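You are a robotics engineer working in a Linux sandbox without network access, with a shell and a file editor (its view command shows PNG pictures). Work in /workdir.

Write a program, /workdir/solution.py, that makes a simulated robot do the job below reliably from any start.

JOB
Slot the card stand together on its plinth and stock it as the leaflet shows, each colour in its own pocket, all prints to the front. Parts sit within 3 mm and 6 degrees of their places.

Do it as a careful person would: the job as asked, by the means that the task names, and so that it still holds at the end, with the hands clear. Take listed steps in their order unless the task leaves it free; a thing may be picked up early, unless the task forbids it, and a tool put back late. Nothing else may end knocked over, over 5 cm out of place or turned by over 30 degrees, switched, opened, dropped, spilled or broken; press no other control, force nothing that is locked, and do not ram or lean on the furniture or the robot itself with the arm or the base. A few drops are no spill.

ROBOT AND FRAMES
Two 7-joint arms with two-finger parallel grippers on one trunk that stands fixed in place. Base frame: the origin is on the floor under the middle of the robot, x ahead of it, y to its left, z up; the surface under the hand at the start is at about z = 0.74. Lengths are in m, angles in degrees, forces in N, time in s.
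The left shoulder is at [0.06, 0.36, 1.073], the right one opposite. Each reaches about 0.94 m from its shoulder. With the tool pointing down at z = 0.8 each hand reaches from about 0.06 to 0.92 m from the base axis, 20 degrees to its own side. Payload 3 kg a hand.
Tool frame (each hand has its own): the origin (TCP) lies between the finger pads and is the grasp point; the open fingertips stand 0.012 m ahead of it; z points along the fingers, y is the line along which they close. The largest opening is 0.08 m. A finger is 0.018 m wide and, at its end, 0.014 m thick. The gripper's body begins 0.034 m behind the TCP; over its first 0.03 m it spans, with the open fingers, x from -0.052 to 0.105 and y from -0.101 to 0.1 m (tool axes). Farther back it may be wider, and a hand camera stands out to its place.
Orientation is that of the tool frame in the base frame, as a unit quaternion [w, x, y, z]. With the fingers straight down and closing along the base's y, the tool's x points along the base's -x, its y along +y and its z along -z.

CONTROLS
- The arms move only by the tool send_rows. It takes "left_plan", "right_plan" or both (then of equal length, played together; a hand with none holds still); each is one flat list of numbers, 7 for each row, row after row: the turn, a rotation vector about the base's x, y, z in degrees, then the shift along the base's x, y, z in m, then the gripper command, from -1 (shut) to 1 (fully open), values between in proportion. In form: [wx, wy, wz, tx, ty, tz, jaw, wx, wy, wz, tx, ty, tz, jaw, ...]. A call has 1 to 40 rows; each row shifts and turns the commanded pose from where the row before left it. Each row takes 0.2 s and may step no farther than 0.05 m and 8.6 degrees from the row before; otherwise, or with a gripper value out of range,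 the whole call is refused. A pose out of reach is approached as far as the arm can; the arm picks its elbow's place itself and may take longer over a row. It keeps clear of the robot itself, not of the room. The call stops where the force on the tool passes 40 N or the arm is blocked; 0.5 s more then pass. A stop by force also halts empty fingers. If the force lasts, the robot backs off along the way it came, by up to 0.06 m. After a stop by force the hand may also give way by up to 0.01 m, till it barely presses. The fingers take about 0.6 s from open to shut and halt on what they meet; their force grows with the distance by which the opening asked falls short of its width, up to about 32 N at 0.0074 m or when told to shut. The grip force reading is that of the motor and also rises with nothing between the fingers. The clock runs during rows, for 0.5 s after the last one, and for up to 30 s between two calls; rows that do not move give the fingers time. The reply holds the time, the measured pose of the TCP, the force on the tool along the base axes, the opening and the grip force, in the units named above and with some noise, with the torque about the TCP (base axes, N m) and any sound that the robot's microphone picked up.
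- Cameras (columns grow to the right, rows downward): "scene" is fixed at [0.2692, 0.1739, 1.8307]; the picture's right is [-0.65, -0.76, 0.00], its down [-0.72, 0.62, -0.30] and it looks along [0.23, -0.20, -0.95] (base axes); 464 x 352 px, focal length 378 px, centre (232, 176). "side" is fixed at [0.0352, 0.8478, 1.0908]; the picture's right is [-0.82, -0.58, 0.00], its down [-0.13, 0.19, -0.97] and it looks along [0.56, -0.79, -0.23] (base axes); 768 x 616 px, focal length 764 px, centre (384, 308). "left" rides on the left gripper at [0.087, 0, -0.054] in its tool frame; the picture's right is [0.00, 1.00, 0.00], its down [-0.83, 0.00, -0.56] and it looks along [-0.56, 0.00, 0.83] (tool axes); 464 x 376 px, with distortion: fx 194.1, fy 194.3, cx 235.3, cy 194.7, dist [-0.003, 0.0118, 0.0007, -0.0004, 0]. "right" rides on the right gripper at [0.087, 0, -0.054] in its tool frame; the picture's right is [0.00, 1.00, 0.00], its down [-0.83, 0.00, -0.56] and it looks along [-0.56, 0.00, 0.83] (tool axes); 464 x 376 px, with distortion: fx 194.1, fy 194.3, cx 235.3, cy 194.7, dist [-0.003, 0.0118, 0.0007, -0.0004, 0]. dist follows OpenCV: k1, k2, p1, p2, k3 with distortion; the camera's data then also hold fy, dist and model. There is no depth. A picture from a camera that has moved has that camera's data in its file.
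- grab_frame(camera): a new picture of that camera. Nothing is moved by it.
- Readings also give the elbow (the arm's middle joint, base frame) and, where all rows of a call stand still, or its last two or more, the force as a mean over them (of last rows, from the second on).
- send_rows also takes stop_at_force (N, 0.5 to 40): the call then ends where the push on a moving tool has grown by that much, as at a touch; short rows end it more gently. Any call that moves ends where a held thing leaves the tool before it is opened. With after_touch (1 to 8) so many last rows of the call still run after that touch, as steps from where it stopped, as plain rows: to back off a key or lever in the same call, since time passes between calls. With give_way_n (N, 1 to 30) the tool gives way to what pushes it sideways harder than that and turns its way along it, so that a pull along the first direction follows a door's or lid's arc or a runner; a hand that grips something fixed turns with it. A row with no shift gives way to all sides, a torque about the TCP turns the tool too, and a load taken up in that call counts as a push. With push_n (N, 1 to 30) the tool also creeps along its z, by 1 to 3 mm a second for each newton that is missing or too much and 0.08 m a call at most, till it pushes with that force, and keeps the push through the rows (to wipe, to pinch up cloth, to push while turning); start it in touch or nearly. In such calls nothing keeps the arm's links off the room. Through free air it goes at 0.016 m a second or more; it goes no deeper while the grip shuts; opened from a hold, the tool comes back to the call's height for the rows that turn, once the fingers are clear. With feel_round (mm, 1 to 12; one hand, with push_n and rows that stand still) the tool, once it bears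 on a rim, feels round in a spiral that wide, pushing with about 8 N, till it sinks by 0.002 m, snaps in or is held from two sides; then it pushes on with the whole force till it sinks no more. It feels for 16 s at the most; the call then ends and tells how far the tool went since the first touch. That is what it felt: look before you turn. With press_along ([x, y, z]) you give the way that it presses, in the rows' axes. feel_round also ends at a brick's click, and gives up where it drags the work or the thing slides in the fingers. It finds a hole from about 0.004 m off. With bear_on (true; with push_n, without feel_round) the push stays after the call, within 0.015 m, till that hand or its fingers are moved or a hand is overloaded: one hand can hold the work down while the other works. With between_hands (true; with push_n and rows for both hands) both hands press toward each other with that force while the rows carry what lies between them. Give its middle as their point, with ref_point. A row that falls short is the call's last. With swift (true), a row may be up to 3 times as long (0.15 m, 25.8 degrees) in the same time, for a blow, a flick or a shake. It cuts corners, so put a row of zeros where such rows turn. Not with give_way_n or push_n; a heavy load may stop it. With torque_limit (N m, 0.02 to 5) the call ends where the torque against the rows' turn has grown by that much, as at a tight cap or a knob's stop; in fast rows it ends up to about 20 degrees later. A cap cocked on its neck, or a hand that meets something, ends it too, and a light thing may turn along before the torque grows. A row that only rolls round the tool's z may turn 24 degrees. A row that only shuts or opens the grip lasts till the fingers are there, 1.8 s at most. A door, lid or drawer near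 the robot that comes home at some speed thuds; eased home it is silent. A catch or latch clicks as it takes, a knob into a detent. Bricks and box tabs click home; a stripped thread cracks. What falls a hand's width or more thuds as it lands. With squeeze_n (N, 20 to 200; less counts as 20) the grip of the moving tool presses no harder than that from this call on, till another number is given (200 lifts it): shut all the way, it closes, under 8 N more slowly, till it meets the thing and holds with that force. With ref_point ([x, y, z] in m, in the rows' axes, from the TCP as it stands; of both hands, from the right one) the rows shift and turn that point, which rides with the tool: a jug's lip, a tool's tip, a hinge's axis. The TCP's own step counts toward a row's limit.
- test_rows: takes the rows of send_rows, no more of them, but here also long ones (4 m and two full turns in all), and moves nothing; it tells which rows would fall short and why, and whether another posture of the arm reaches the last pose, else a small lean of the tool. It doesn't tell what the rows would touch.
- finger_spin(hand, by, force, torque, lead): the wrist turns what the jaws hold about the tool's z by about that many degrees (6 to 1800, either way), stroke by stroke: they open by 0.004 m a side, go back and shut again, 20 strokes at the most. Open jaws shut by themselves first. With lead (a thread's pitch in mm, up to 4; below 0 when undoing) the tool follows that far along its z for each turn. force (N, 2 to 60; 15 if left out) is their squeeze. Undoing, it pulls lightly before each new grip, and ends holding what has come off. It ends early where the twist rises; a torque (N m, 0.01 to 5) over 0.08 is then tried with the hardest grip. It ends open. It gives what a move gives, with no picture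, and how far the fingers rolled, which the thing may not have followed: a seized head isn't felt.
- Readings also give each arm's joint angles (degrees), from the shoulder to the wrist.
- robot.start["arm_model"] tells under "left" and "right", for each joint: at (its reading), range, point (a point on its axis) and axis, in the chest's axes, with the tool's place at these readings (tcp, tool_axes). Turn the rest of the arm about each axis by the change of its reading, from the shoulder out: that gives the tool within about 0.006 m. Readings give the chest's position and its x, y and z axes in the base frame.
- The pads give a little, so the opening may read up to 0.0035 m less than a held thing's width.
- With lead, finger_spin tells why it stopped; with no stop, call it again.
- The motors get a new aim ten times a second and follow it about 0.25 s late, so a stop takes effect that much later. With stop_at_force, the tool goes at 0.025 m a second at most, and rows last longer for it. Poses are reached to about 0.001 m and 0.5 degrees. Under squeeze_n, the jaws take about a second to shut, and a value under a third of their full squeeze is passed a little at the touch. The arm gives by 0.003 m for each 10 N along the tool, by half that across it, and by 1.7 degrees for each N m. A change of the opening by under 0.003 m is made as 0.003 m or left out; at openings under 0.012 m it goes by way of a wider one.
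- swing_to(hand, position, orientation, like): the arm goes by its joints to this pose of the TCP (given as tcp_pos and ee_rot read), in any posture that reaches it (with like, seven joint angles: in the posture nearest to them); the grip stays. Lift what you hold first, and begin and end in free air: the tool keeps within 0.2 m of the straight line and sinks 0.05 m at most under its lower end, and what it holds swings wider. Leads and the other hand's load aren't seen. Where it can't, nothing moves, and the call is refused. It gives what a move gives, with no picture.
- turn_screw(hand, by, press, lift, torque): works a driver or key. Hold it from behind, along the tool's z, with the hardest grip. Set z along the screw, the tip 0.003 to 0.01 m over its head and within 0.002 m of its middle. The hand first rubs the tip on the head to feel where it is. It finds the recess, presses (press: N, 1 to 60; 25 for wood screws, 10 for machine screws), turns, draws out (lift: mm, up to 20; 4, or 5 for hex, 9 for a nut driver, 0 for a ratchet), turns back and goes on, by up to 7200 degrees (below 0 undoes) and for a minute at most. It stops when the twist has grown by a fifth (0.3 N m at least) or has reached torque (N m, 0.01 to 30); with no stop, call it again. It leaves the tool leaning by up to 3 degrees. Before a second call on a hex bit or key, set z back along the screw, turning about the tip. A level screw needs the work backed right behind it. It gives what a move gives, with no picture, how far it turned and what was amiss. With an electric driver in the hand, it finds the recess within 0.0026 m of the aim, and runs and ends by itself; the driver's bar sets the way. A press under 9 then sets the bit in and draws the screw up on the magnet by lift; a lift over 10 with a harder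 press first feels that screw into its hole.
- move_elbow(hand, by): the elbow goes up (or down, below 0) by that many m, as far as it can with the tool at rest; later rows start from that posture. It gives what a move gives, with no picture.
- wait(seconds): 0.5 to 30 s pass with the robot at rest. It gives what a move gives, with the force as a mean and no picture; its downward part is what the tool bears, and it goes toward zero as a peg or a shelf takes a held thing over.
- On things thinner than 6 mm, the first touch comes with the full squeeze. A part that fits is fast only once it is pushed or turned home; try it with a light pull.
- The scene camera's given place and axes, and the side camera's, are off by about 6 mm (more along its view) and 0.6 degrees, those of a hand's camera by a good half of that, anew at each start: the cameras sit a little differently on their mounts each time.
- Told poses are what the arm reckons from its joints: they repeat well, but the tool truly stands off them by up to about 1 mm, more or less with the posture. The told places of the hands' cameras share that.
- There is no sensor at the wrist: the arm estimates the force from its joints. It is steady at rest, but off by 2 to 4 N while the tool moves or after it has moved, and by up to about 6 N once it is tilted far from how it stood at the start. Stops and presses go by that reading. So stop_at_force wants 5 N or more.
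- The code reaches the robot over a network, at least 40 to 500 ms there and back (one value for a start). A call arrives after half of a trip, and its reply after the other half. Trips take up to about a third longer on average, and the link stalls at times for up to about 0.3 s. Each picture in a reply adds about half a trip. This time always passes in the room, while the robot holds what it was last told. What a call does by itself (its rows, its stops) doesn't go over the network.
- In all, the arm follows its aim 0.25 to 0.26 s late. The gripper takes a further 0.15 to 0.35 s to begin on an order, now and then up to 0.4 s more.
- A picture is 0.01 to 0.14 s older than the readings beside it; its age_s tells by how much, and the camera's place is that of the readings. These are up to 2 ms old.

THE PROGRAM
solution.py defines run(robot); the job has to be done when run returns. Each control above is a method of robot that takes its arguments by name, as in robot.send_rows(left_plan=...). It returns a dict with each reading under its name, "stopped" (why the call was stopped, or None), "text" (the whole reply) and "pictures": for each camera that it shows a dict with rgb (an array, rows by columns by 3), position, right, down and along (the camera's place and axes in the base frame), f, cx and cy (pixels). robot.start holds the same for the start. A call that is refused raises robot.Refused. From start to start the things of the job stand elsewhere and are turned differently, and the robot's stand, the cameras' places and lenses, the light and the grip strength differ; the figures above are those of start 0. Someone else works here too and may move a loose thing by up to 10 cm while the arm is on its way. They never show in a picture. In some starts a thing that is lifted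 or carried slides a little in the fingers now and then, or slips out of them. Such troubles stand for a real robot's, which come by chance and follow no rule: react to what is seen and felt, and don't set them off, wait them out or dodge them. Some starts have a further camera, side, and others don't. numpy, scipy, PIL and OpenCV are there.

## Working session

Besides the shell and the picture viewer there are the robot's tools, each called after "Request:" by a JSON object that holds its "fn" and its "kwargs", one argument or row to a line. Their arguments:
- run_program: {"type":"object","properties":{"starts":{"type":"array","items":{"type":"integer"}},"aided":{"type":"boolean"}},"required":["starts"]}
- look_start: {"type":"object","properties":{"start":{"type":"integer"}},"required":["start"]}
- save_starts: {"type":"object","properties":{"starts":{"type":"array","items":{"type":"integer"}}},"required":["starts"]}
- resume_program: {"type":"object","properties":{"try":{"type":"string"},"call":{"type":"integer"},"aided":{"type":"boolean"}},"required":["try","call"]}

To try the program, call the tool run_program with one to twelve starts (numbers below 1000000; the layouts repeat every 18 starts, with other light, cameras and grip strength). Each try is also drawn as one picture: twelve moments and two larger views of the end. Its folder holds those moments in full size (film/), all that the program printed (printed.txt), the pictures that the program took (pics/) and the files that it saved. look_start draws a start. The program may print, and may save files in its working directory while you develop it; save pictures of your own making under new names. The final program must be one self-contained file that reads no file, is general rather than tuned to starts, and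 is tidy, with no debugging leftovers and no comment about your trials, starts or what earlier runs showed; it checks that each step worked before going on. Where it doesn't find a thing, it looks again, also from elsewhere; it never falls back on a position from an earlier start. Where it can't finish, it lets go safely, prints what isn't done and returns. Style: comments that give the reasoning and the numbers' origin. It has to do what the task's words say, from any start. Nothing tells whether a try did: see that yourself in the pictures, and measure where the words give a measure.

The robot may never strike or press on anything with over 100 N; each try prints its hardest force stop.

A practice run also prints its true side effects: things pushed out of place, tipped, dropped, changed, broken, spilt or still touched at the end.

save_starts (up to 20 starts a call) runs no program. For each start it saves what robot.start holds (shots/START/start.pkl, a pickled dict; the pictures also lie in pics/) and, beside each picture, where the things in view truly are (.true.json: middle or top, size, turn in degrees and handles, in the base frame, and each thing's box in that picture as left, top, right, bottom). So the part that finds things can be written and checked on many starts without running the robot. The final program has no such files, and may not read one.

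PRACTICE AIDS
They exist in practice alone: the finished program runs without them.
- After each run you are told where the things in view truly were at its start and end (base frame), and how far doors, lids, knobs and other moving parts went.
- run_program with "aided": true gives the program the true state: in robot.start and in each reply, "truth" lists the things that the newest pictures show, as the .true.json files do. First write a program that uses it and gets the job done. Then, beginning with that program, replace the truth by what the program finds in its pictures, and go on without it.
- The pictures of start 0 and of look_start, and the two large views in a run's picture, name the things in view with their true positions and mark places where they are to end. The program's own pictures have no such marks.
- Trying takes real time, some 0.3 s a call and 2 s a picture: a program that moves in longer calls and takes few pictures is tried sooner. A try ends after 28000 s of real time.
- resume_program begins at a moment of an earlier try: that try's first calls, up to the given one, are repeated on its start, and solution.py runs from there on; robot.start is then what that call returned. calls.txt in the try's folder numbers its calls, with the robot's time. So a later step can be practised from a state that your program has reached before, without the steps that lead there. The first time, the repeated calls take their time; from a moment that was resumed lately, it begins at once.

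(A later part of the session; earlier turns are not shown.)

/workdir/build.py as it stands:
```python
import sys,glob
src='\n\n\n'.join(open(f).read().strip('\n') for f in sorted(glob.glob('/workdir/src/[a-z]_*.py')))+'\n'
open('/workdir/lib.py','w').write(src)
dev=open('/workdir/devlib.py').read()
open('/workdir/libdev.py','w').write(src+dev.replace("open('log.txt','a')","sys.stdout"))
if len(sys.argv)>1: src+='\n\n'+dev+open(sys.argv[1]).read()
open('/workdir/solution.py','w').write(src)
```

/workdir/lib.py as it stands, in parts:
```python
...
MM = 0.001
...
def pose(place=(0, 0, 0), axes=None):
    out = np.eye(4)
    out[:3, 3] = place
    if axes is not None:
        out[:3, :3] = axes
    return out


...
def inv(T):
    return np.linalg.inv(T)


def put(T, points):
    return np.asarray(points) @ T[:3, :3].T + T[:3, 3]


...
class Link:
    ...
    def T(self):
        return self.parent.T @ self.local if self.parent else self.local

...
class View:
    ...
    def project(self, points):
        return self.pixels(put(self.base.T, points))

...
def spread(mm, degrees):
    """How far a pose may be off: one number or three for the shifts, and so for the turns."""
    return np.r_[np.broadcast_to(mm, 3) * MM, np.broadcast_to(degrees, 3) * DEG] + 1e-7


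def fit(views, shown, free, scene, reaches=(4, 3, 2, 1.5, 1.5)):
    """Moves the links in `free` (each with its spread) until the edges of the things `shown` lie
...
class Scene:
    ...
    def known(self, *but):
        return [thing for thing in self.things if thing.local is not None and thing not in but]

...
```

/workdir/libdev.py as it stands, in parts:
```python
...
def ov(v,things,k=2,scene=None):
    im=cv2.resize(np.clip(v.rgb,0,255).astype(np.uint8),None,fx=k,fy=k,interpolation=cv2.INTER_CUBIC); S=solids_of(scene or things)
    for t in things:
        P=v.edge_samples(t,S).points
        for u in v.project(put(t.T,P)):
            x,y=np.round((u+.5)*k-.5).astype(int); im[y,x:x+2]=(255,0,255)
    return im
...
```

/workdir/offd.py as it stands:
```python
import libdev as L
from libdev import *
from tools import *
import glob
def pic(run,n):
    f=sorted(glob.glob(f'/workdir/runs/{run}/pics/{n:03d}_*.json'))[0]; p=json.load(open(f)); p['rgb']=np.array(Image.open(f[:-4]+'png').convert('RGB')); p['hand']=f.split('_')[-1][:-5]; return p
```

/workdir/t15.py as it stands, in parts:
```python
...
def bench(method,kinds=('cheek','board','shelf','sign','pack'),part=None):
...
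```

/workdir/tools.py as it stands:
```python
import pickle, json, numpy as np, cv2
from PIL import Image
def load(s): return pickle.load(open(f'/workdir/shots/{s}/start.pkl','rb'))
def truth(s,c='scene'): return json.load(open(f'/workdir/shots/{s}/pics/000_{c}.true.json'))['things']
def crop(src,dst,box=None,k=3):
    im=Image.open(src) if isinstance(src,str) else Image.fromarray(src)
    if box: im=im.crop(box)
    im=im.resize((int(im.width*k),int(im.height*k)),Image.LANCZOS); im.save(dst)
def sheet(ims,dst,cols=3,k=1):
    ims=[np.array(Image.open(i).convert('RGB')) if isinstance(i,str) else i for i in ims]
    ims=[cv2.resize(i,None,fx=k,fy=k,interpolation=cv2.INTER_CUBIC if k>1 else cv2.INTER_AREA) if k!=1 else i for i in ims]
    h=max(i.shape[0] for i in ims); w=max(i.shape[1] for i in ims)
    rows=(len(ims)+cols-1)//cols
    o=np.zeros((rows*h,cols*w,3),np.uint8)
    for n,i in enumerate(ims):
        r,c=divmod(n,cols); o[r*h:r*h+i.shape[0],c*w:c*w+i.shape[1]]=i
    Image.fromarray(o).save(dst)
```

```bash
cd /workdir; sed -n 241,560p src/j_job.py; cat devlib.py x4.py
```

```text
class Planner(Hands):
    """Works out which arm is to move which part, by which grasp, and where to."""

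    def rate(self, arm, tools, widths, obstacles, plays):
        """For tool poses round a part: a cost (infinite if the hand cannot come, open and lift there)
        and the best opening, which exceeds the part's width by one of the `plays`."""
        costs, openings = np.full(len(tools), np.inf), np.zeros(len(tools))
        steep = -tools[:, 2, 2] > STEEP
        for width, play in itertools.product(np.unique(widths), plays):
            opening, some = min(width + play, 80), np.nonzero(steep & (widths == width))[0]
            room = np.full(len(some), 40.0)
            for stage in (lambda T: T, lambda T: back(T, 18), lambda T: back(T, 45), lambda T: raised(T, 30)):
                if len(some):
                    room = np.minimum(room, obstacles.clearance(hand_boxes(opening), stage(tools[some]), 0.012) / MM)
                    some, room = some[room > 1], room[room > 1]
            cost = 3 / room + 3 / (opening - width)
            better = cost < costs[some]
            costs[some[better]], openings[some[better]] = cost[better], opening
        some = np.nonzero(costs < np.inf)[0]
        if len(some):
            postures, reach = arm.model.solve(tools[some])
            balls, radii = arm.model.balls(postures)
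            free = (obstacles.to_points(balls).min(2) - radii).min(1) > 0.01
            # Rows go well only near the usual posture: on the arm's own side, the elbow up.
            across = -arm.model.side * tools[some, 1, 3]
            odd = 8 * np.maximum(across - 0.15, 0) + np.maximum(abs(postures[:, 2]) / DEG - 25, 0) / 15
            for stage in (back(tools[some], STAND_OFF), raised(tools[some], 100)):
                postures, there = arm.model.solve(stage, postures)
                reach = np.minimum(reach, there)
                if (across > 0.1).any():
                    free &= self.room_between(arm, postures, self.parked[self.other(arm)]) > 10
            effort = 6 / np.maximum(reach, 3) + 1.5 * (1 + tools[some, 2, 2]) + odd
            costs[some] += np.where(free & (reach > 3), effort, np.inf)
        for tool in (tool for which, tool in self.setbacks if which is arm):
            costs += 4 * np.exp(-np.linalg.norm((tools - tool)[:, :3] * [3, 3, 3, 30], axis=(1, 2)))
        return costs, openings

    def moves(self, arm, thing, start, goals, obstacles):
        """The moves of a part from `start` to one of the goals in one grasp, the best first.
        Without a start, the arm has the part in its hand."""
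        if start is None:
            grasps = [Grasp(inv(thing.local), arm.width, 0)] * (thing.parent is arm)
        else:
            grasps = grasps_for(thing.shape)
        holds, widths = np.array([g.T for g in grasps]).reshape(-1, 4, 4), np.array([g.width for g in grasps])
        goals = np.asarray(goals)
        suits = (-(goals[:, None, 2, :3] * holds[:, :3, 2]).sum(2) > STEEP).any(0)
        costs, openings = np.where(suits, [g.cost for g in grasps], np.inf), np.zeros(len(grasps))
        if start is not None:
            more, openings[suits] = self.rate(arm, start @ holds[suits], widths[suits], obstacles, (18, 10, 6))
            costs[suits] += more
        best = [i for i in np.argsort(costs)[:max(3000 // len(goals), 24)] if costs[i] < np.inf]
        if not best:
            return []
        pairs = np.array(list(itertools.product(best, range(len(goals)))))
        more, releases = self.rate(arm, goals[pairs[:, 1]] @ holds[pairs[:, 0]], widths[pairs[:, 0]], obstacles, (10, 6))
        total = costs[pairs[:, 0]] + more
        return [Move(total[k], arm, grasps[pairs[k, 0]], goals[pairs[k, 1]], openings[pairs[k, 0]], releases[k])
                for k in np.argsort(total)[:200] if total[k] < np.inf]

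    def options(self, thing, start, goals, obstacles):
        """For each goal that one grasp can reach, the best move of either arm; the best first."""
        best = {}
        for move in sorted((m for arm in self.arms for m in self.moves(arm, thing, start, goals, obstacles)),
                           key=lambda move: move.cost):
            best.setdefault(move.goal.tobytes(), move)
        return list(best.values())

    def spots(self, thing):
        """Places with much room round them, on the tray or on the table between the things."""
        scene = self.scene
        bases = [base for base in (scene.tray, scene.rack, scene.plinth) if base.local is not None]
        hull = cv2.convexHull(np.float32(np.concatenate([put(b.T, b.shape.corners)[:, :2] for b in bases])))
        places = np.array([[x, y, TABLE + 0.01] for x, y in grid(Scene.REGION, 0.015).reshape(-1, 2)
                           if cv2.pointPolygonTest(hull, (x, y), True) > 0.03])
        room = np.minimum(solids_of(scene.known(thing, scene.tray)).to_points(places).min(1),
                          Solids([(WORK_SPACE, scene.plinth.T)]).to_points(places).min(1) + 0.04)
        inside = self.on_tray(places)
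        places[:, 2] = TABLE + TRAY.high[2] * (inside > 0)
        score = np.where(abs(inside) > 0.03, np.minimum(room, 0.15) + 0.3 * np.minimum(abs(inside), 0.07), 0)
        chosen = []
        while len(chosen) < 4 and score.max() > 0.06:
            chosen.append(places[score.argmax()])
            score[np.linalg.norm(places - chosen[-1], axis=1) < 0.09] = 0
        return chosen

    def on_tray(self, points):
        """How far inside the tray's edge the points lie."""
        return np.min(TRAY.high[:2] - abs(put(inv(self.scene.tray.T), points)[..., :2]), -1)

    def rest_poses(self, thing, turns):
        """Poses for a part to be left in, level and clear of everything."""
        obstacles, poses = self.obstacles(thing, self.scene.tray), []
        for spot, rest, yaw in itertools.product(self.spots(thing), resting(thing.shape, *turns), range(0, 360, 30)):
            T = pose(spot) @ turn("z", yaw + heading(self.scene.tray.T)) @ rest
            inside = self.on_tray(put(T, thing.shape.corners))
            level = inside.min() > 0 if spot[2] > TABLE else inside.max() < -0.01
            if level and obstacles.clearance(thing.shape.hull, raised(T, 12))[0] > 10 * MM:
                poses.append(T)
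        return poses

    def route(self, thing, start, goals, obstacles, stops):
        """The cost of getting a part to a goal with so many stops to regrasp it, and the first move.
        At the last stop it stands upright; at the one before it may lie on any side."""
        if stops == 0:
            return next(((move.cost, move) for move in self.options(thing, start, goals, obstacles)), (np.inf, None))
        turns = [np.eye(4)] if stops == 1 else [turn("x", 90), turn("x", -90)] + [
            turn("y", angle) for angle in (90, -90) if thing.shape is PACK]
        rests, routes = self.rest_poses(thing, turns), []
        for move in (self.options(thing, start, rests, obstacles) if rests else [])[:12 * stops]:
            routes.append((move.cost + self.route(thing, move.goal, goals, obstacles, stops - 1)[0], move))
            if sum(cost < np.inf for cost, _ in routes) == 3:
                break
        return min(routes, key=lambda route: route[0], default=(np.inf, None))

    def start_of(self, thing):
        return None if thing.parent in self.arms else thing.T

    def first_move(self, thing, goals, *without):
        """The first move of the shortest good route, or None."""
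        obstacles, start = self.obstacles(thing, *without), self.start_of(thing)
        direct, move = self.route(thing, start, goals, obstacles, 0)
        if thing.shape is PACK and not thing.read and thing.T[2, 2] < 0.9:
            direct = np.inf  # stood up first, it can be read
        # Beyond a cost of 5, a grasp is close to what the arm or the gaps allow. A flat part
        # topples easily, so it is put down only for more cause, and never on its side.
        flat = thing in self.scene.racked
        for stops in ((1,) if flat else (1, 2)) if direct > 5 + 3 * flat else ():
            cost, other = self.route(thing, start, goals, obstacles, stops)
            if min(cost, direct) < np.inf:
                return move if direct < cost - 1 else other
        return move

    def aside(self, thing, *without):
        """A move that gets a part out of the way, or None."""
        obstacles = self.obstacles(thing, *without)
        for axis, angles in (("x", [0]), ("x", [90, -90]), ("y", [90, -90]), ("y", [180])):
            turns = [turn(axis, angle) for angle in angles]
            rests = [T for T in self.rest_poses(thing, turns) if apart(T, thing.T)[0] > 50 or thing.parent]
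            for move in self.options(thing, self.start_of(thing), rests, obstacles) if rests else []:
                return move
        return None

    def unblock(self, thing, plan, depth=2):
        """The part to move first, and its move: `plan` for the thing itself if that gives one,
        else a neighbour without which it would."""
        move = plan()
        if move:
            return thing, move
        others = [other for other in self.loose_things() if other is not thing]
        places = [thing.T[:3, 3], self.scene.plinth.T[:3, 3]]
        others.sort(key=lambda other: np.linalg.norm(other.T[:3, 3] - places, axis=1).min())
        for count in (1, 2, 3, 5) if depth and not thing.parent in self.arms else ():
            for blockers in itertools.combinations(others[:max(count, 5 - count)], count):
                if plan(*blockers):
                    for other in blockers:
                        with contextlib.suppress(NoWay):
                            return self.unblock(other, functools.partial(self.aside, other), depth - 1)
        raise NoWay(f"there is no way to grasp the {thing.name}")

    def next_move(self, thing, seat):
        """The part to move next so as to seat this one, and its move."""
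        held = next((load for load in map(self.load, self.arms) if load), None)
        stand = Solids([(STAND_SPACE, self.scene.plinth.T)])
        strays = [other for other in self.loose_things()
                  if other is not thing and stand.clearance(other.shape.boxes, other.T)[0] < 0]
        if held is thing or not (held or strays):
            return self.unblock(thing, functools.partial(self.first_move, thing, self.goals(thing, seat)))
        stray = held or max(strays, key=lambda other: other.T[2, 3])
        return self.unblock(stray, functools.partial(self.aside, stray))

    def goals(self, thing, seat):
        both_ways = thing in self.scene.boards + self.scene.shelves
        return [self.scene.plinth.T @ seat @ turn("z", yaw) for yaw in (0, 180)[:1 + both_ways]]


# ---------------------------------------------------------------- the job

class Job(Planner):
    def __init__(self, robot):
        super().__init__(robot)
        self.done = []  # parts and their seats

    def is_seated(self, thing, seat):
        """Within the task's 3 mm and 6 degrees, less what the pictures may be off."""
        middle = pose(thing.shape.middle)
        return thing.parent is self.scene.plinth and any(
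            mm < 2.6 and degrees < 4.5 for mm, degrees in
            (apart(goal @ middle, thing.T @ middle) for goal in self.goals(thing, seat)))

    def advance(self, thing, seat):
        """One move that brings a part nearer to its seat."""
        for lost in [part for part in self.scene.things if part.local is None]:
            self.search(lost)
        moved, move = self.next_move(thing, seat)
        if moved.parent not in self.arms:
            views = self.inspect(moved, move.arm)
            self.review(views, moved)
            if self.is_seated(thing, seat):
                return
            seen, (moved, move) = moved, self.next_move(thing, seat)
            self.pick(moved, move, views if moved is seen else self.inspect(moved, move.arm))
        if moved is thing and any(apart(move.goal, goal)[0] < 10 for goal in self.goals(thing, seat)):
            self.insert(thing, move)
            if thing.shape is PACK and not thing.read:
                self.read_label(thing, move.arm, [self.shoot(move.arm)])
            if thing in self.scene.racked and self.is_seated(thing, seat):
                # A slot leaves less play than the measurement has error.
                thing.local = min((seat, seat @ turn("z", 180)), key=lambda T: apart(T, thing.local)[1])
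        else:
            self.set_down(moved, move)

    def install(self, thing, seat):
        troubles = 0
        for _ in range(24):
            try:
                self.advance(thing, seat)
                if self.is_seated(thing, seat):
                    return
            except Trouble as trouble:
                troubles += 1
                self.recover()
                if troubles > 9:
                    raise
                if isinstance(trouble, StandMoved):
                    self.search_stand()
        raise Trouble(f"the {thing.name} does not come to sit in its place")

    def steps(self):
        """Parts and their seats in the leaflet's order. Where it leaves a choice, among the shelves
        and between the packs of a row, the one that is easiest to get at comes first."""
        scene, places = self.scene, seats()
        yield from zip(scene.cheeks + scene.boards, places)
        shelves = list(scene.shelves)
        for seat in places[8:5:-1]:
            shelf, _ = self.easiest([(shelf, seat) for shelf in shelves])
            shelves.remove(shelf)
            yield shelf, seat
        yield scene.sign, places[9]
        for row in (0, 2, 4):
            pair = list(zip(self.stock[row:row + 2], places[10 + row:]))
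            first = self.easiest(pair)
            yield from sorted(pair, key=lambda step: step[0] is not first[0])

    def easiest(self, steps):
        def cost(step):
            thing = step[0]
            return self.route(thing, thing.T, self.goals(*step), self.obstacles(thing), 0)[0]

        return min(steps, key=cost)

    def misplaced(self):
        """A last look at the whole stand from the front: the parts that are not in their seats."""
        plinth, views = self.scene.plinth, []
        front = -plinth.T[:3, 1]
        marks = np.concatenate([outline(thing) for thing in self.stock + [self.scene.sign]])
        for arm in self.arms:
            views += self.look_round(arm, marks, 0.24, 1, lambda d: 2 * min(d @ front, 0.6))
        parts = [thing for thing, _ in self.done]
        free = {plinth: spread((1.5, 1.5, 0.3), (0.05, 0.05, 0.7)), **{thing: spread(0.5, 0.5) for thing in parts},
                **{view.stand: spread(1, 0.15) for view in views}}
        sight = fit(views, [plinth] + parts, free, self.scene.known())
        for pack in self.stock:
            self.scene.read_print(pack, views)
        return [(thing, seat) for thing, seat in self.done
                if not self.is_seated(thing, seat) or (sight[thing][0] < 0.4 and sight[thing][1] > 40)]

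    def build(self):
        for yaw in (0, 35, -35):
            try:
                self.survey(yaw)
                break
            except Trouble:
                self.recover()
                if yaw < 0:
                    raise
        for step in self.steps():
            self.install(*step)
            self.done.append(step)
        for step in self.misplaced():
            self.install(*step)

    def stand_clear(self):
        """Puts down what a hand still holds, and takes both hands away."""
        for arm in self.arms:
            for _ in range(3):
                try:
                    load = self.load(arm)
                    if load:
                        self.set_down(*self.unblock(load, functools.partial(self.aside, load)))
                    self.park(arm)
                    break
                except Trouble:
                    self.recover()


def run(robot):
    job = Job(robot)
    try:
        job.build()
    except Trouble as trouble:
        scene, done = job.scene, [thing for thing, _ in job.done]
        left = [thing.name for thing in scene.racked + scene.shelves + scene.packs if thing not in done]
        print(f"Stopped, since {trouble}. Not in place: {', '.join(left) or 'see above'}.")
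    job.stand_clear()
# dev only: appended to the program by build.py; logging, snapshots, resume
import sys; sys.path.insert(0,"/workdir")
import pickle, time, os, sys, traceback
np.set_printoptions(precision=2,suppress=True,linewidth=200)
LOG=open('log.txt','a')
def note(*a):
    print(f'[{Rb.n}]',*a,file=LOG,flush=True)
class Rb:
    n=0; truth=None
    def __init__(s,r): s.r=r; s.start=r.start; s.Refused=r.Refused; Rb.truth=r.start.get('truth')
    def __getattr__(s,k):
        if k.startswith('__'): raise AttributeError(k)
        f=getattr(s.r,k)
        def g(**kw):
            Rb.n+=1
            try: rp=f(**kw)
            except s.Refused as e: note('  REFUSED',k,e); raise
            Rb.truth=rp.get('truth',Rb.truth)
            if k!='grab_frame':
                h=kw.get('hand') or ('left' if 'left_plan' in kw else 'right')
                o={a:b for a,b in kw.items() if not a.endswith('_plan') and a not in('hand','position','orientation','like')}
                extra=[f'{a}:{b}' for a,b in rp.items() if not a.startswith(('left_','right_','chest')) and 'joints allow' not in a and a not in('time_s','text','pictures','truth','stopped')]
                note('  ',k[:5],h[0],len(kw.get(h+'_plan',[]))//7,o or '','t',rp['time_s'],np.round(np.array(rp[h+'_tcp_pos'])*1e3,1),'F',rp[h+'_ft_force'],'gap',round(rp[h+'_finger_gap']*1e3,1),(rp['stopped'] or '')[:150],*extra)
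            return rp
        return g
def ov(v,things,k=2,scene=None):
    im=cv2.resize(np.clip(v.rgb,0,255).astype(np.uint8),None,fx=k,fy=k,interpolation=cv2.INTER_CUBIC); S=solids_of(scene or things)
    for t in things:
        P=v.edge_samples(t,S).points
        for u in v.project(put(t.T,P)):
            x,y=np.round((u+.5)*k-.5).astype(int); im[y,x:x+2]=(255,0,255)
    return im
def save_ov(tag,views,things,scene=None,k=2):
    cv2.imwrite(f'o{Rb.n:04d}_{tag}.jpg',np.hstack([ov(v,things,k,scene) for v in views])[...,::-1],[cv2.IMWRITE_JPEG_QUALITY,92])
def strip(job,f):
    r=job.robot; job.robot=None
    for a in job.arms: a.robot=None
    job.readings.pop('pictures',None)
    try: f()
    finally:
        job.robot=r
        for a in job.arms: a.robot=r
class Pk(pickle.Pickler):
    def persistent_id(s,o):
        if isinstance(o,Shape):
            return next((i for i,x in enumerate(SHAPES) if x is o),None)
        if isinstance(o,type) and globals().get(o.__name__) is o and o.__module__==__name__: return o.__name__
class Un(pickle.Unpickler):
    def persistent_load(s,i): return SHAPES[i] if isinstance(i,int) else globals()[i]
SHAPES=[PLINTH,CHEEK,SIGN,SHELF,PACK,RACK,TRAY,LEAFLET,*BOARDS]
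def snap(job,tag,extra=None):
    def f():
        with open(f's{Rb.n:04d}_{tag}.pkl','wb') as o: Pk(o).dump((job,extra))
    strip(job,f)
def unsnap(path,robot=None):
    job,extra=Un(open(path,'rb')).load(); job.robot=robot
    for a in job.arms: a.robot=robot
    Rb.n=int(os.path.basename(path)[1:5])
    return job,extra
_fit=fit
def fit(views,shown,free,scene,reaches=(4,3,2,1.5,1.5)):
    b={l:l.local for l in free}; r=_fit(views,shown,free,scene,reaches)
    if sum(c for _,c in r.values())>0: note('    fit',len(views),' '.join(f'{t.name}:{s:.2f}/{int(c)}' for t,(s,c) in r.items()),'|',' '.join(f'{getattr(l,"name",type(l).__name__)}{np.round(to_twist(inv(b[l])@l.local)/np.r_[[MM]*3,[DEG]*3],2)}' for l in list(free)[:3]))
    return r
import copy as _copy
_View_init=View.__init__
def _vi(s,picture,mount,robot): _View_init(s,picture,mount,robot); s.picture=picture
View.__init__=_vi
def _vget(s): return {k:v for k,v in s.__dict__.items() if k not in('rgb','light')}
def _vset(s,d):
    m=Mount(); _View_init(s,d['picture'],m,d['robot']); s.__dict__.update(d)
View.__getstate__=_vget; View.__setstate__=_vset
def mm(T): return to_twist(T)/np.r_[[MM]*3,[DEG]*3]
def wrap(cls,name,before=None,after=None):
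    f=getattr(cls,name)
    def g(s,*a,**k):
        if before: before(s,*a,**k)
        try: r=f(s,*a,**k)
        except Trouble as e:
            if not getattr(e,'seen',0): e.seen=1; note('TROUBLE in',name,':',e)
            raise
        if after: after(s,r,*a,**k)
        return r
    setattr(cls,name,g)
def tag(t): return t.name.replace(' ','')
def _meas(s,V,t,arms,play=None):
    P=s.scene.plinth; L=inv(P.T)@t.T; g=min((x@turn('z',y) for x in seats() for y in (0,180)),key=lambda x:np.linalg.norm((x[:2,3]-L[:2,3]))*3+abs(x[2,3]-L[2,3])*.02+apart(x,L)[1]*.01)
    if getattr(s,'cur',None) is not None: g=min((s.cur@turn('z',y) for y in (0,180)),key=lambda x:apart(x,L)[1])
    note('   REL',t.name,mm(inv(s.cur if getattr(s,'cur',None) is not None else g)@L@inv(g)@(s.cur if getattr(s,'cur',None) is not None else g)),'eye',put(inv(P.T),V[-1].eye)*1e3)
    snap(s,'m_'+tag(t),V)
def _adv(s,t,seat): s.cur=seat; note('ADVANCE',t.name); snap(s,'adv_'+tag(t))
wrap(Hands,'measure',after=_meas)
wrap(Job,'advance',before=_adv)
wrap(Watch,'inspect',before=lambda s,t,a:note('  inspect',t.name,a.name),after=lambda s,V,t,a:snap(s,'i_'+tag(t),V))
wrap(Watch,'search',before=lambda s,t:note('  SEARCH',t.name))
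wrap(Hands,'pick',before=lambda s,t,m,V:note('  pick',t.name,m.arm.name,'cost %.1f w %d open %d'%(m.cost,m.grasp.width,m.opening),'at',m.grasp.T[:3,3]*1e3,'dir',m.grasp.T[:3,2],'lean',(t.T@m.grasp.T)[:3,2]))
wrap(Hands,'set_down',before=lambda s,t,m:note('  SETDOWN',t.name,m.goal[:3,3],m.goal[2,:3]))
wrap(Hands,'insert'); wrap(Hands,'heights',after=lambda s,r,*a:note('  heights',r))
wrap(Scene,'_writing',after=lambda s,r,p,V,z:note('    writing',p.name,z,round(r,2)))
wrap(Hands,'recover',before=lambda s:(note('RECOVER'),snap(s,'rec')))
wrap(Planner,'next_move'); wrap(Planner,'aside',after=lambda s,r,t,*w:note('  aside',t.name,bool(r))); wrap(Hands,'find_in_hand',before=lambda s,t,V:note('  FINDHAND'))
_fl=Scene.find_loose
def fl(s,t,V,*a):
    r=_fl(s,t,V,*a); note('   FIND',t.name,r,(put(t.T,t.shape.middle)*1e3,t.T[2,:3]) if r else ''); return r
Scene.find_loose=fl
wrap(Watch,'survey',after=lambda s,V,y:snap(s,'survey',V))
wrap(Watch,'look_about',after=lambda s,V,*a:snap(s,'about',V))
wrap(Watch,'read_label',after=lambda s,V,p,*a:note('  LABEL',p.name,p.read,len(V),p.T[2,2].round(1)))
wrap(Hands,'tap_in',before=lambda s,t,taps,d:note('  TAPS',t.name,round(d,1)))
wrap(Hands,'post_watcher',after=lambda s,r,*a:len(r)==2 or note('  NOWATCHER'))
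wrap(Job,'misplaced',after=lambda s,r:(note('MISPLACED',[t.name for t,_ in r]),snap(s,'end')))
wrap(Job,'install'); wrap(Watch,'search_stand',before=lambda s:note('  SEARCH stand'))
_run=run
def run(robot):
    t0=time.time()
    try: _run(Rb(robot))
    except Exception as e: note(traceback.format_exc()); print('EXC',repr(e)[:100])
    note('END',time.time()-t0)
```

```bash
cd /workdir; ls runs | tr '\n' ' '; echo; for r in runs/01[5-9]_* runs/02[0-9]_*; do if grep -q "left the tool\|slipped" $r/log.txt 2>/dev/null; then echo "== $r"; grep -n "left the tool\|slipped\|  pick " $r/log.txt | grep -B1 "left the tool\|slipped" | grep -v "TROUBLE.*left the tool" | grep -v '^--' | cut -c1-170; fi; done
```

```text
002_start2 015_start0 016_start1 016_start6 016_start7 018_start18 018_start19 018_start21 018_start23 018_start24 018_start25 018_start26 018_start27 018_start28 018_start30 019_start23 020_start27 021_start18 022_start20 022_start22 022_start29 022_start31 022_start32 022_start33 022_start34 022_start35 022_start39 022_start41 
== runs/015_start0
303:[203]   pick board 4 left cost 0.7 w 5 open 23 at [ 0.   0.  88.3] dir [ 0.  0. -1.] lean [ 0.  0. -1.]
313:[211]    send_ l 1  t 290.5 [551.3 370.9 901.6] F [-0.1, 1.1, -1.7] gap 0.0 stopped in row 1 (left hand): the held thing left the tool; the commanded pose is now the 
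335:<run_path>.Trouble: the left arm was stopped on its way (stopped in row 1 (left hand): the held thing left the tool; the commanded pose is now the measured one)
== runs/016_start7
194:[137]   pick cheek 2 left cost 0.6 w 5 open 23 at [ 0.  36.  85.4] dir [ 0.  0. -1.] lean [ 0.  0. -1.]
204:[145]    send_ l 3  t 267.8 [584.9 321.8 965.1] F [-0.7, -0.3, -1.0] gap 0.0 stopped in row 3 (left hand): the held thing left the tool; the commanded pose is now the
== runs/018_start19
193:[140]   pick board 2 left cost 0.9 w 5 open 23 at [ 0.  0. 77.] dir [ 0.  0. -1.] lean [ 0.   -0.01 -1.  ]
205:[150]    swing l 0  t 328.8 [472.3 242.  955.9] F [-1.2, 0.4, -1.1] gap 0.0 stopped (left hand): the held thing left the tool; the commanded pose is now the measured 
286:<run_path>.Trouble: stopped (left hand): the held thing left the tool
567:[411]   pick yellow pack right cost 3.6 w 24 open 42 at [ 0.   0.  49.5] dir [-0.  0. -1.] lean [ 0. -0. -1.]
577:[419]    send_ r 4  t 878.6 [ 700.5 -405.6  995.7] F [-1.3, -0.9, 0.3] gap 0.0 stopped in row 4 (right hand): the held thing left the tool; the commanded pose is now 
638:[450]   pick yellow pack right cost 6.0 w 76 open 80 at [ 0.  9. 25.] dir [-0.   -0.71 -0.71] lean [ 0.61 -0.36 -0.7 ]
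649:[459]    send_ r 3  t 986.6 [ 432.7 -392.6  897.8] F [-0.5, 0.6, 0.2] gap 51.1 stopped in row 3 (right hand): the held thing left the tool; the commanded pose is now 
735:[517]   pick yellow pack right cost 3.3 w 24 open 42 at [-14.    0.   49.5] dir [-0.  0. -1.] lean [-0.    0.01 -1.  ]
745:[525]    send_ r 3  t 1130.0 [ 445.7 -415.2  977.6] F [0.0, -0.4, 0.3] gap 12.2 stopped in row 3 (right hand): the held thing left the tool; the commanded pose is now
== runs/018_start25
488:[355]   pick shelf 1 right cost 2.1 w 5 open 23 at [ 0.  0. 48.] dir [ 0.   -0.21 -0.98] lean [-0.19  0.01 -0.98]
498:[364]    send_ r 4  t 586.8 [ 353.9 -310.3  835.8] F [-0.4, -1.4, 0.8] gap 0.0 stopped in row 4 (right hand): the held thing left the tool; the commanded pose is now 
800:[579]   pick pink pack right cost 2.4 w 24 open 42 at [ 0.   0.  49.5] dir [-0.  0. -1.] lean [ 0. -0. -1.]
813:[590]    send_ r 3  t 982.2 [590.7 165.  968.7] F [1.2, -0.4, 1.7] gap 9.5 stopped in row 3 (right hand): the held thing left the tool; the commanded pose is now the 
== runs/018_start30
199:[135]   pick board 1 left cost 1.9 w 5 open 23 at [ 0.  0. 59.] dir [-0.  0. -1.] lean [-0.  0. -1.]
207:[142]    send_ l 4  t 266.7 [478.6 302.5 846.9] F [0.4, -1.2, 0.9] gap 0.0 stopped in row 4 (left hand): the held thing left the tool; the commanded pose is now the m
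406:[300]   pick shelf 2 right cost 1.2 w 5 open 23 at [ 0.  0. 48.] dir [-0. -0. -1.] lean [ 0.    0.01 -1.  ]
415:[307] TROUBLE in pick : the shelf 2 has slipped out
417:[308]    send_ r 4  t 546.0 [ 453.8 -310.   837.1] F [-2.4, 2.1, 0.6] gap 0.0 stopped in row 1 (right hand): the held thing left the tool; the commanded pose is now t
436:    raise Trouble(f"the {thing.name} has slipped out")
437:<run_path>.Trouble: the shelf 2 has slipped out
459:<run_path>.Trouble: stopped in row 1 (right hand): the held thing left the tool
== runs/022_start35
298:[258]   pick shelf 2 right cost 2.0 w 5 open 23 at [ 0.  0. 48.] dir [-0.    0.21 -0.98] lean [-0.21  0.   -0.98]
310:[268]    swing l 0  t 419.9 [533.1 -31.8 961.2] F [0.3, 2.3, -0.5] gap 14.9 stopped (right hand): the held thing left the tool; the commanded pose is now the measured
== runs/022_start39
146:[114]   pick cheek 2 left cost 0.6 w 5 open 23 at [ 0.  36.  85.3] dir [ 0.  0. -1.] lean [-0. -0. -1.]
157:[123]    swing l 0  t 221.7 [578.3 206.3 962.3] F [0.4, 0.0, -2.0] gap 0.0 stopped (left hand): the held thing left the tool; the commanded pose is now the measured o
== runs/022_start41
99:[84]   pick cheek 2 left cost 0.6 w 5 open 23 at [ 0.  36.  85.3] dir [ 0.  0. -1.] lean [ 0.  0. -1.]
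109:[92]    send_ l 3  t 161.2 [575.  279.4 943. ] F [-0.2, -0.7, -0.9] gap 0.0 stopped in row 3 (left hand): the held thing left the tool; the commanded pose is now the 
134:[108]   pick cheek 2 left cost 0.6 w 5 open 23 at [ 0.  36.  85.3] dir [ 0.  0. -1.] lean [-0.  0. -1.]
148:[120]    send_ l 3  t 201.5 [506.3  55.8 863.1] F [0.6, -0.9, -1.3] gap 0.0 stopped in row 3 (left hand): the held thing left the tool; the commanded pose is now the 
542:[444]   pick price sign right cost 2.4 w 70 open 80 at [ 0.  0. 34.] dir [-0.    0.57 -0.82] lean [ 0.28 -0.47 -0.84]
552:[452]    send_ r 1  t 692.5 [365.5 165.2 838.4] F [-1.0, 2.7, -2.4] gap 59.8 stopped in row 1 (right hand): the held thing left the tool; the commanded pose is now th
```

```bash
cd /workdir; cat t14.py t15.py; cat tr.sh sl.sh vo.py
```

```text
from offd import *
import glob,sys,re,collections,pickle
L.note=lambda *a:None
D=[]
for run in sorted(sum([glob.glob(f'runs/{r}_*') for r in sys.argv[1:]],[])):
    if run.endswith('018_start24'): continue
    lg=open(run+'/log.txt').read(); slip='left the tool' in lg
    P=[(int(m[1]),m[2],m[3],np.array(m[4].split(),float),np.array(m[5].split(),float)) for m in re.finditer(r'\[(\d+)\]   pick (\w+ \w+) (\w+) .* at \[(.*?)\] dir \[(.*?)\]',lg)]
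    F=sorted(glob.glob(run+'/s*_m_*.pkl')); N=[int(f.split('/')[-1][1:5]) for f in F]; o=[]
    for (n,name,hand,at,d),nx in zip(P,P[1:]+[(9999,)]):
        fs=[f for f,k in zip(F,N) if n<k<=nx[0]]
        if len(fs)<3: continue
        J,V=unsnap(fs[-1]); t=[x for x in J.scene.things if x.name==name][0]
        if t.parent is not J.scene.plinth: continue
        rel=getattr(J,hand).aim@shift(z=55); seat=J.scene.plinth.T@J.cur
        true=(seat[2,3]+at[2]*MM-rel[2,3])/MM*-1
        J1,_=unsnap(fs[1]); t1=[x for x in J1.scene.things if x.name==name][0]
        est=(inv(t1.local)[2,3]/MM-at[2])
        D.append((fs,name,hand,at,d,true))
        if abs(true)>2 or abs(est)>2.5: o.append(f'{name[:7]}@{n} {true:.1f}/{est:.1f}')
    print(run[5:8],run[-2:],'S' if slip else '-','; '.join(o))
pickle.dump(D,open('data/ins.pkl','wb'))
for k in ('cheek','board','shelf','sign','pack'):
    v=np.array([d[-1] for d in D if k in d[1]]); print(k,len(v),np.percentile(v,[10,50,90]))
from offd import *
import sys,pickle,collections
L.note=lambda *a:None
D=pickle.load(open('data/ins.pkl','rb')); seen=set(); C=[]
for fs,name,hand,at,d,true in D:
    key=(fs[0].split('/')[1],name)
    if key in seen or 'sign' in name and true>3: continue
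    seen.add(key)
    J,V=unsnap(fs[-1]); t=[x for x in J.scene.things if x.name==name][0]; rel=getattr(J,hand).aim@shift(z=55)
    seat=min(J.goals(t,J.cur),key=lambda T:apart(T,t.T)[1])
    if apart(seat,t.T)[1]>20: continue
    C.append((fs,name,at,d,inv(rel)@seat,true))
def bench(method,kinds=('cheek','board','shelf','sign','pack'),part=None):
    E=collections.defaultdict(list); bad=[]
    for i,(fs,name,at,d,truth,true) in enumerate(C):
        k=[k for k in kinds if k in name]
        if not k or (part is not None and i%2!=part): continue
        J,V=unsnap(fs[1]); t=[x for x in J.scene.things if x.name==name][0]
        if t.parent not in J.arms: continue
        g=min([g for g in grasps_for(t.shape) if np.allclose(g.T[:3,3]*1e3,at,atol=.1) and np.allclose(g.T[:3,2],d,atol=.02)],key=lambda g:apart(inv(g.T),t.local)[1])
        if apart(inv(g.T),t.local)[1]>30: continue
        s=method(J,t,V,inv(g.T)); foot=pose(t.shape.low*[0,0,1]); e=mm(inv(truth@foot)@t.local@foot)
        E[k[0]].append(e)
        if abs(e[2])>2.4 or abs(e[3:5]).max()>2.2: bad.append(f'{fs[1].split("/")[1][-2:]}:{fs[1].split("/")[2][1:5]} {name[:7]} t{true:.0f} z{e[2]:.1f} r{e[3]:.0f},{e[4]:.0f} {s or ""}')
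    for k,v in E.items(): v=np.array(v); print(' ',k,len(v),'med',np.median(v,0).round(1),'p85',np.percentile(abs(v),85,axis=0).round(1))
    print('  ','; '.join(bad))
if __name__=='__main__':
    print('as run'); bench(lambda *a:None)
    print('nominal'); bench(lambda J,t,V,n:setattr(t,'local',n))
# tr.sh run : troubles, with the part at hand
for d in runs/$1*; do echo "== $d"; awk '/ADVANCE/{p=$3 $4} /TROUBLE|NOT |left the tool|SETDOWN/{s=$0; if(s~/left the tool/ && s!~/TROUBLE|NOT/) s=$1 " SLIP " $7 $8 $9 $10 $11; sub(/TROUBLE in /,"",s); k=s; sub(/^\[[0-9]*\] */,"",k); if(k!=l && s~/^\[/) print p, substr(s,1,'${2:-90}'); l=k}' $d/log.txt | head -${3:-9}; done
sl () 
{ 
    awk -v a=$2 -v b=$3 '{n=substr($1,2)+0} n>=a&&n<=b' runs/$1/log.txt | sed -E "s/ eye .*//; s/stopped.*/STOP/; s/\{.*\} t [0-9.]+//; s/ +/ /g" | cut -c1-${4:-130}
}
# vo.py run:call[:k] ... -> crops round the snapshot's part in all its views, with overlay
from offd import *
import glob,sys
L.note=lambda *a:None
rows=[]
for a in sys.argv[1:]:
    run,call,*k=a.split(':'); k=int(k[0]) if k else 3
    f=sorted(glob.glob(f'runs/{run}/s{int(call):04d}_[mi]_*.pkl'))[0]; J,V=unsnap(f); S=J.scene
    t=[x for x in S.things if tag(x)==f.split('_')[-1][:-4]][0]; ims=[]
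    for v in V[:2]:
        c=((v.project(put(t.T,t.shape.middle))+.5)*k).astype(int)
        im=np.pad(ov(v,[t],k,S.known()),((300,300),(300,300),(0,0))); c=np.clip(c,0,np.array(v.size)*k); ims.append(im[c[1]+150:c[1]+450,c[0]+100:c[0]+500])
    rows.append(np.hstack(ims+[0*ims[0]]*(2-len(ims))))
cv2.imwrite('v/a.png',np.vstack(rows)[...,::-1])
```

```bash
cd /workdir; ls runs/015_start0 | grep -v "^s0\|^o0" | head; ls runs/015_start0/film; ls runs/022_start39/film; cat > vend.py <<'E'
import cv2,sys,glob,numpy as np
ims=[]
for r in sys.argv[1:]:
    f=sorted(glob.glob(f'runs/{r}/film/*'))[-1]; im=cv2.imread(f); print(f,im.shape)
    ims.append(cv2.resize(im,(560,int(560*im.shape[0]/im.shape[1]))))
h=max(i.shape[0] for i in ims); ims=[np.pad(i,((0,h-i.shape[0]),(0,0),(0,0))) for i in ims]
if len(ims)%2: ims.append(0*ims[0])
cv2.imwrite('v/a.png',np.vstack([np.hstack(ims[i:i+2]) for i in range(0,len(ims),2)]))
E
python vend.py 015_start0 016_start7 022_start39 018_start19
```

```text
calls.txt
film
film.png
log.txt
pics
printed.txt
solution.py
00_0s.png
01_18s.png
02_41s.png
03_57s.png
04_92s.png
05_113s.png
06_127s.png
07_150s.png
08_177s.png
09_209s.png
10_248s.png
11_290s.png
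00_0s.png
01_11s.png
02_30s.png
03_44s.png
04_66s.png
05_102s.png
06_126s.png
07_140s.png
08_172s.png
09_192s.png
10_229s.png
11_245s.png
runs/015_start0/film/11_290s.png (400, 640, 3)
runs/016_start7/film/11_1120s.png (400, 640, 3)
runs/022_start39/film/11_245s.png (400, 640, 3)
runs/018_start19/film/11_1709s.png (400, 640, 3)
```

View /workdir/v/a.png

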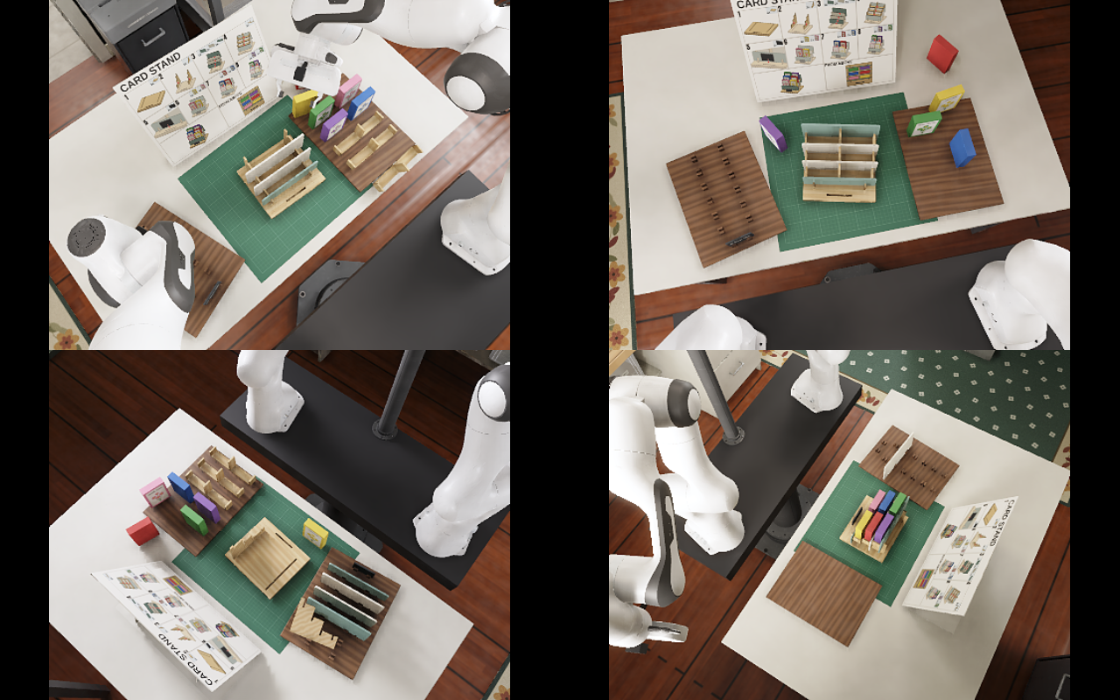

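```bash
cd /workdir; cat offd.py; cat > t16.py <<'E'
from t15 import *
import time
def play_of(t,p):
    axes=abs(inv(t.local)[:3,:3]); return np.r_[axes@p[:3],axes@p[3:]]
def mk(slides,p,reaches,bonus,ret=False):
    def m(J,t,V,n):
        arm=t.parent; down=-arm.T[2,:3]*[1,0,1]; down/=np.linalg.norm(down); tr=[]
        for d in slides:
            t.local=pose(down*d*MM)@n
            s=fit(V,[t],{t:play_of(t,p)},J.scene.known(),reaches)[t]
            tr.append((s[0]+bonus*(d==0),d,t.local,s))
        b=max(tr,key=lambda x:x[0]); t.local=b[2]
        return ' '.join(f'{x[3][0]:.2f}' for x in tr)
    return m
if __name__=='__main__':
    t0=time.time()
    k=int(sys.argv[1])
    if k==0:
        print('as run'); bench(lambda *a:None)
        print('A'); bench(mk((0,3,6,9,12,16),spread((1,.3,.5),(.25,.7,.25)),(3,2,1.5),.06))
    else:
        print('B'); bench(mk((0,3,6,9,12,16),spread((.5,.2,.15),(.15,.4,.15)),(3,2,1.5),.06))
    print(time.time()-t0)
E
python build.py x4.py; (python t16.py 0 > v/o0.txt &  python t16.py 1 > v/o1.txt; wait); cat v/o0.txt v/o1.txt
```

```text
import libdev as L
from libdev import *
from tools import *
import glob
def pic(run,n):
    f=sorted(glob.glob(f'/workdir/runs/{run}/pics/{n:03d}_*.json'))[0]; p=json.load(open(f)); p['rgb']=np.array(Image.open(f[:-4]+'png').convert('RGB')); p['hand']=f.split('_')[-1][:-5]; return p
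as run
  cheek 37 med [-0.1  0.1  0.   0.   0.   0. ] p85 [0.3 0.4 0.6 0.  0.  0.1]
  board 65 med [ 0.  -0.  -0.8  0.  -0.  -0. ] p85 [0.3 0.3 2.1 0.  0.  0.1]
  shelf 42 med [ 0.   0.   0.2  0.   0.  -0. ] p85 [0.3 0.3 0.8 0.  0.  0.1]
  sign 10 med [-0.   0.6  0.1 -0.   0.  -0.1] p85 [0.3 1.2 4.  1.9 0.  0.3]
  pack 53 med [ 0.   0.  -0.4  0.  -0.  -0. ] p85 [0.4 0.3 1.5 0.  0.  0.1]
   18:0131 board 1 t-4 z-5.1 r-0,-0 ; 19:0129 board 1 t-3 z-5.0 r-0,0 ; 19:0263 board 4 t-3 z-4.7 r0,-0 ; 21:0178 board 1 t-0 z-0.4 r0,5 ; 21:0762 board 3 t0 z-2.8 r-0,0 ; 21:0795 board 4 t3 z2.4 r0,-21 ; 25:0850 purple  t-3 z-5.0 r-0,-0 ; 26:0225 board 4 t-1 z-4.9 r0,0 ; 27:0415 price s t1 z-0.4 r5,0 ; 30:0457 pink pa t-1 z-0.9 r4,-1 ; 30:0625 green p t-3 z-4.9 r0,-0 ; 20:0460 yellow  t-1 z1.6 r1,11 ; 20:0642 green p t3 z5.8 r1,8 ; 29:0228 board 3 t0 z-3.4 r-0,-0 ; 29:0403 price s t2 z2.5 r-3,0 ; 31:0392 price s t1 z-4.8 r0,-0 ; 32:0144 board 1 t-1 z-2.7 r0,0 ; 33:0141 board 1 t-1 z-3.0 r-0,-0 ; 34:0399 price s t1 z-5.4 r-0,0 
A
  cheek 37 med [-0.   0.1  0.  -0.   0.   0. ] p85 [0.5 0.5 0.6 0.4 0.2 0.1]
  board 65 med [ 0.   0.  -0.8  0.  -0.   0. ] p85 [1.1 0.4 3.1 0.1 0.7 0.1]
  shelf 42 med [ 0.  -0.   0.2  0.  -0.  -0. ] p85 [0.3 0.3 0.8 0.4 0.  0.1]
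  sign 10 med [-0.1  0.4  0.3  1.1  0.  -0.1] p85 [0.4 1.4 1.9 3.5 0.1 0.3]
  pack 53 med [ 0.1  0.1  0.1  0.1 -0.  -0.2] p85 [2.6 0.9 1.4 0.4 1.1 0.7]
   18:0131 board 1 t-4 z-4.8 r-0,0 0.99 1.00 0.75 0.73 0.57 0.45; 18:0435 price s t2 z0.3 r3,-0 0.68 0.46 0.22 0.24 0.34 0.52; 19:0129 board 1 t-3 z-3.6 r-0,1 0.90 0.93 0.74 0.66 0.58 0.41; 19:0263 board 4 t-3 z-4.4 r-0,0 0.99 0.99 0.73 0.55 0.40 0.39; 21:0178 board 1 t-0 z-0.2 r1,5 0.93 0.90 0.81 0.71 0.49 0.44; 21:0795 board 4 t3 z3.1 r-0,-21 0.64 0.95 0.95 0.80 0.71 0.33; 21:1104 shelf 2 t-4 z-2.9 r1,-1 0.63 0.57 0.64 0.49 0.52 0.55; 25:0163 board 2 t1 z-4.9 r0,-1 0.41 0.37 0.49 0.31 0.28 0.33; 25:0195 board 3 t2 z-3.4 r-0,-1 0.68 0.26 0.77 0.55 0.49 0.43; 25:0328 board 4 t1 z-3.0 r-0,-0 0.41 0.56 0.51 0.44 0.31 0.39; 25:0850 purple  t-3 z-2.7 r0,1 0.57 0.58 0.41 0.39 0.37 0.38; 26:0225 board 4 t-1 z-3.6 r0,-2 0.77 0.86 0.85 0.62 0.52 0.36; 27:0189 board 3 t-0 z-2.7 r0,-1 0.93 0.99 0.73 0.55 0.47 0.41; 27:0375 shelf 3 t0 z0.3 r3,-0 0.88 0.75 0.65 0.55 0.56 0.63; 28:0557 green p t2 z-3.5 r-0,-0 0.82 0.97 0.98 0.56 0.40 0.34; 30:0457 pink pa t-1 z-0.9 r4,-0 0.89 0.68 0.52 0.49 0.40 0.41; 30:0625 green p t-3 z-5.5 r0,0 0.72 0.85 0.55 0.40 0.53 0.45; 20:0380 price s t0 z0.2 r2,0 1.00 0.55 0.34 0.36 0.53 0.61; 20:0460 yellow  t-1 z0.2 r0,9 0.81 0.69 0.54 0.46 0.48 0.50; 20:0642 green p t3 z1.6 r1,6 0.63 0.72 0.50 0.42 0.41 0.43; 29:0228 board 3 t0 z-4.5 r0,-1 0.86 0.95 0.97 0.70 0.61 0.54; 29:0403 price s t2 z2.6 r5,0 0.91 0.36 0.30 0.31 0.56 0.70; 31:0392 price s t1 z-0.3 r-4,-0 0.84 0.84 0.52 0.52 0.56 0.14; 33:0141 board 1 t-1 z-17.3 r-0,-1 0.38 0.44 0.30 0.25 0.40 0.45; 33:0383 board 2 t-1 z-8.8 r-0,-2 0.32 0.37 0.50 0.53 0.40 0.37; 34:0399 price s t1 z-2.7 r-3,0 0.91 1.00 0.13 0.48 0.49 0.16; 34:0467 pink pa t1 z0.7 r0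,-3 0.77 0.59 0.50 0.48 0.49 0.52
298.13540625572205
B
  cheek 37 med [-0.   0.1  0.  -0.   0.   0. ] p85 [0.5 0.6 0.7 0.4 0.2 0.1]
  board 65 med [ 0.   0.1 -0.5 -0.  -0.   0. ] p85 [1.3 0.4 2.8 0.2 0.9 0.2]
  shelf 42 med [ 0.   0.   0.2  0.   0.  -0. ] p85 [0.3 0.4 0.7 0.5 0.1 0.1]
  sign 10 med [-0.2 -0.5  0.5  1.2  0.  -0.1] p85 [0.6 2.8 1.5 3.7 0.2 0.3]
  pack 53 med [ 0.6  0.2  0.1  0.1 -0.1 -0.3] p85 [3.5 1.  1.7 0.5 1.4 0.8]
   18:0131 board 1 t-4 z-3.9 r-0,0 0.99 0.99 0.79 0.61 0.54 0.42; 18:0435 price s t2 z1.0 r3,-0 0.52 0.46 0.03 0.09 0.25 0.37; 19:0129 board 1 t-3 z-5.5 r-0,-0 0.84 0.96 0.74 0.60 0.53 0.40; 19:0263 board 4 t-3 z-3.4 r-0,0 0.92 0.93 0.59 0.47 0.40 0.38; 21:0178 board 1 t-0 z0.1 r1,6 0.88 0.79 0.70 0.54 0.45 0.44; 21:0375 board 2 t2 z1.7 r-0,-2 0.82 0.71 0.74 0.52 0.36 0.30; 21:0762 board 3 t0 z-2.6 r-0,-1 0.62 0.90 0.43 0.49 0.31 0.28; 21:0795 board 4 t3 z3.1 r-0,-22 0.59 0.71 0.93 0.64 0.43 0.33; 21:1104 shelf 2 t-4 z-3.3 r1,-1 0.64 0.55 0.48 0.41 0.48 0.51; 25:0163 board 2 t1 z-5.2 r0,-2 0.37 0.28 0.48 0.38 0.20 0.33; 25:0328 board 4 t1 z-2.6 r-0,0 0.35 0.57 0.50 0.41 0.22 0.40; 25:0850 purple  t-3 z-3.3 r1,2 0.54 0.50 0.41 0.41 0.38 0.36; 26:0225 board 4 t-1 z-4.1 r0,-2 0.71 0.86 0.78 0.55 0.46 0.32; 27:0189 board 3 t-0 z-3.0 r-0,-1 0.66 0.86 0.73 0.51 0.47 0.41; 27:0375 shelf 3 t0 z0.3 r3,-0 0.88 0.73 0.63 0.54 0.56 0.61; 27:0695 blue pa t1 z0.8 r0,-2 0.69 0.68 0.29 0.32 0.32 0.28; 30:0457 pink pa t-1 z-0.7 r4,-0 0.83 0.63 0.48 0.48 0.43 0.42; 30:0625 green p t-3 z-2.7 r0,1 0.70 0.63 0.38 0.30 0.30 0.38; 20:0380 price s t0 z0.2 r2,-0 0.85 0.48 0.22 0.21 0.39 0.47; 20:0460 yellow  t-1 z0.5 r0,9 0.77 0.71 0.52 0.49 0.46 0.46; 20:0642 green p t3 z3.6 r1,8 0.63 0.53 0.42 0.40 0.38 0.43; 29:0228 board 3 t0 z-5.7 r0,-1 0.85 0.93 0.93 0.65 0.60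 0.51; 29:0403 price s t2 z2.6 r5,0 0.91 0.21 0.22 0.26 0.47 0.57; 31:0392 price s t1 z0.7 r-4,-0 0.80 0.18 0.51 0.52 0.56 0.12; 33:0141 board 1 t-1 z-17.1 r-0,-1 0.37 0.43 0.30 0.23 0.40 0.46; 33:0383 board 2 t-1 z-6.9 r-0,-1 0.32 0.27 0.50 0.37 0.39 0.36; 34:0399 price s t1 z-1.8 r-4,0 0.75 0.98 0.14 0.46 0.48 0.18; 34:0467 pink pa t1 z0.9 r0,-3 0.76 0.50 0.50 0.45 0.44 0.50; 34:0605 green p t1 z-2.3 r-0,-3 0.72 0.79 0.52 0.34 0.40 0.38
287.8687434196472
```

```bash
cd /workdir; cat > t17.py <<'E'
from t15 import *
rows=[]
def m(J,t,V,n):
    t.local=n; ims=[]
    for v in V[:2]:
        k=2 if not ims else 4
        c=((v.project(put(t.T,t.shape.middle))+.5)*k).astype(int)
        im=np.pad(ov(v,[t],k,J.scene.known()),((300,300),(300,300),(0,0))); ims.append(im[c[1]+210:c[1]+390,c[0]+130:c[0]+470] if not ims else im[c[1]+210:c[1]+390,c[0]+180:c[0]+420])
    rows.append(np.hstack(ims))
bench(m,('sign',))
rows=rows[:10]
cv2.imwrite('v/a.png',np.vstack([np.hstack(rows[i:i+2]) for i in range(0,len(rows),2)])[...,::-1])
E
python t17.py
```

```text
  sign 10 med [-0.3 -0.3  1.3  1.3  0.  -0.1] p85 [0.6 3.1 1.7 3.9 0.3 0.3]
   18:0435 price s t2 z1.9 r3,-0 ; 20:0380 price s t0 z0.5 r2,-0 ; 29:0403 price s t2 z2.4 r5,0 ; 31:0392 price s t1 z0.9 r-4,-0 ; 34:0399 price s t1 z1.2 r-4,0 
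```

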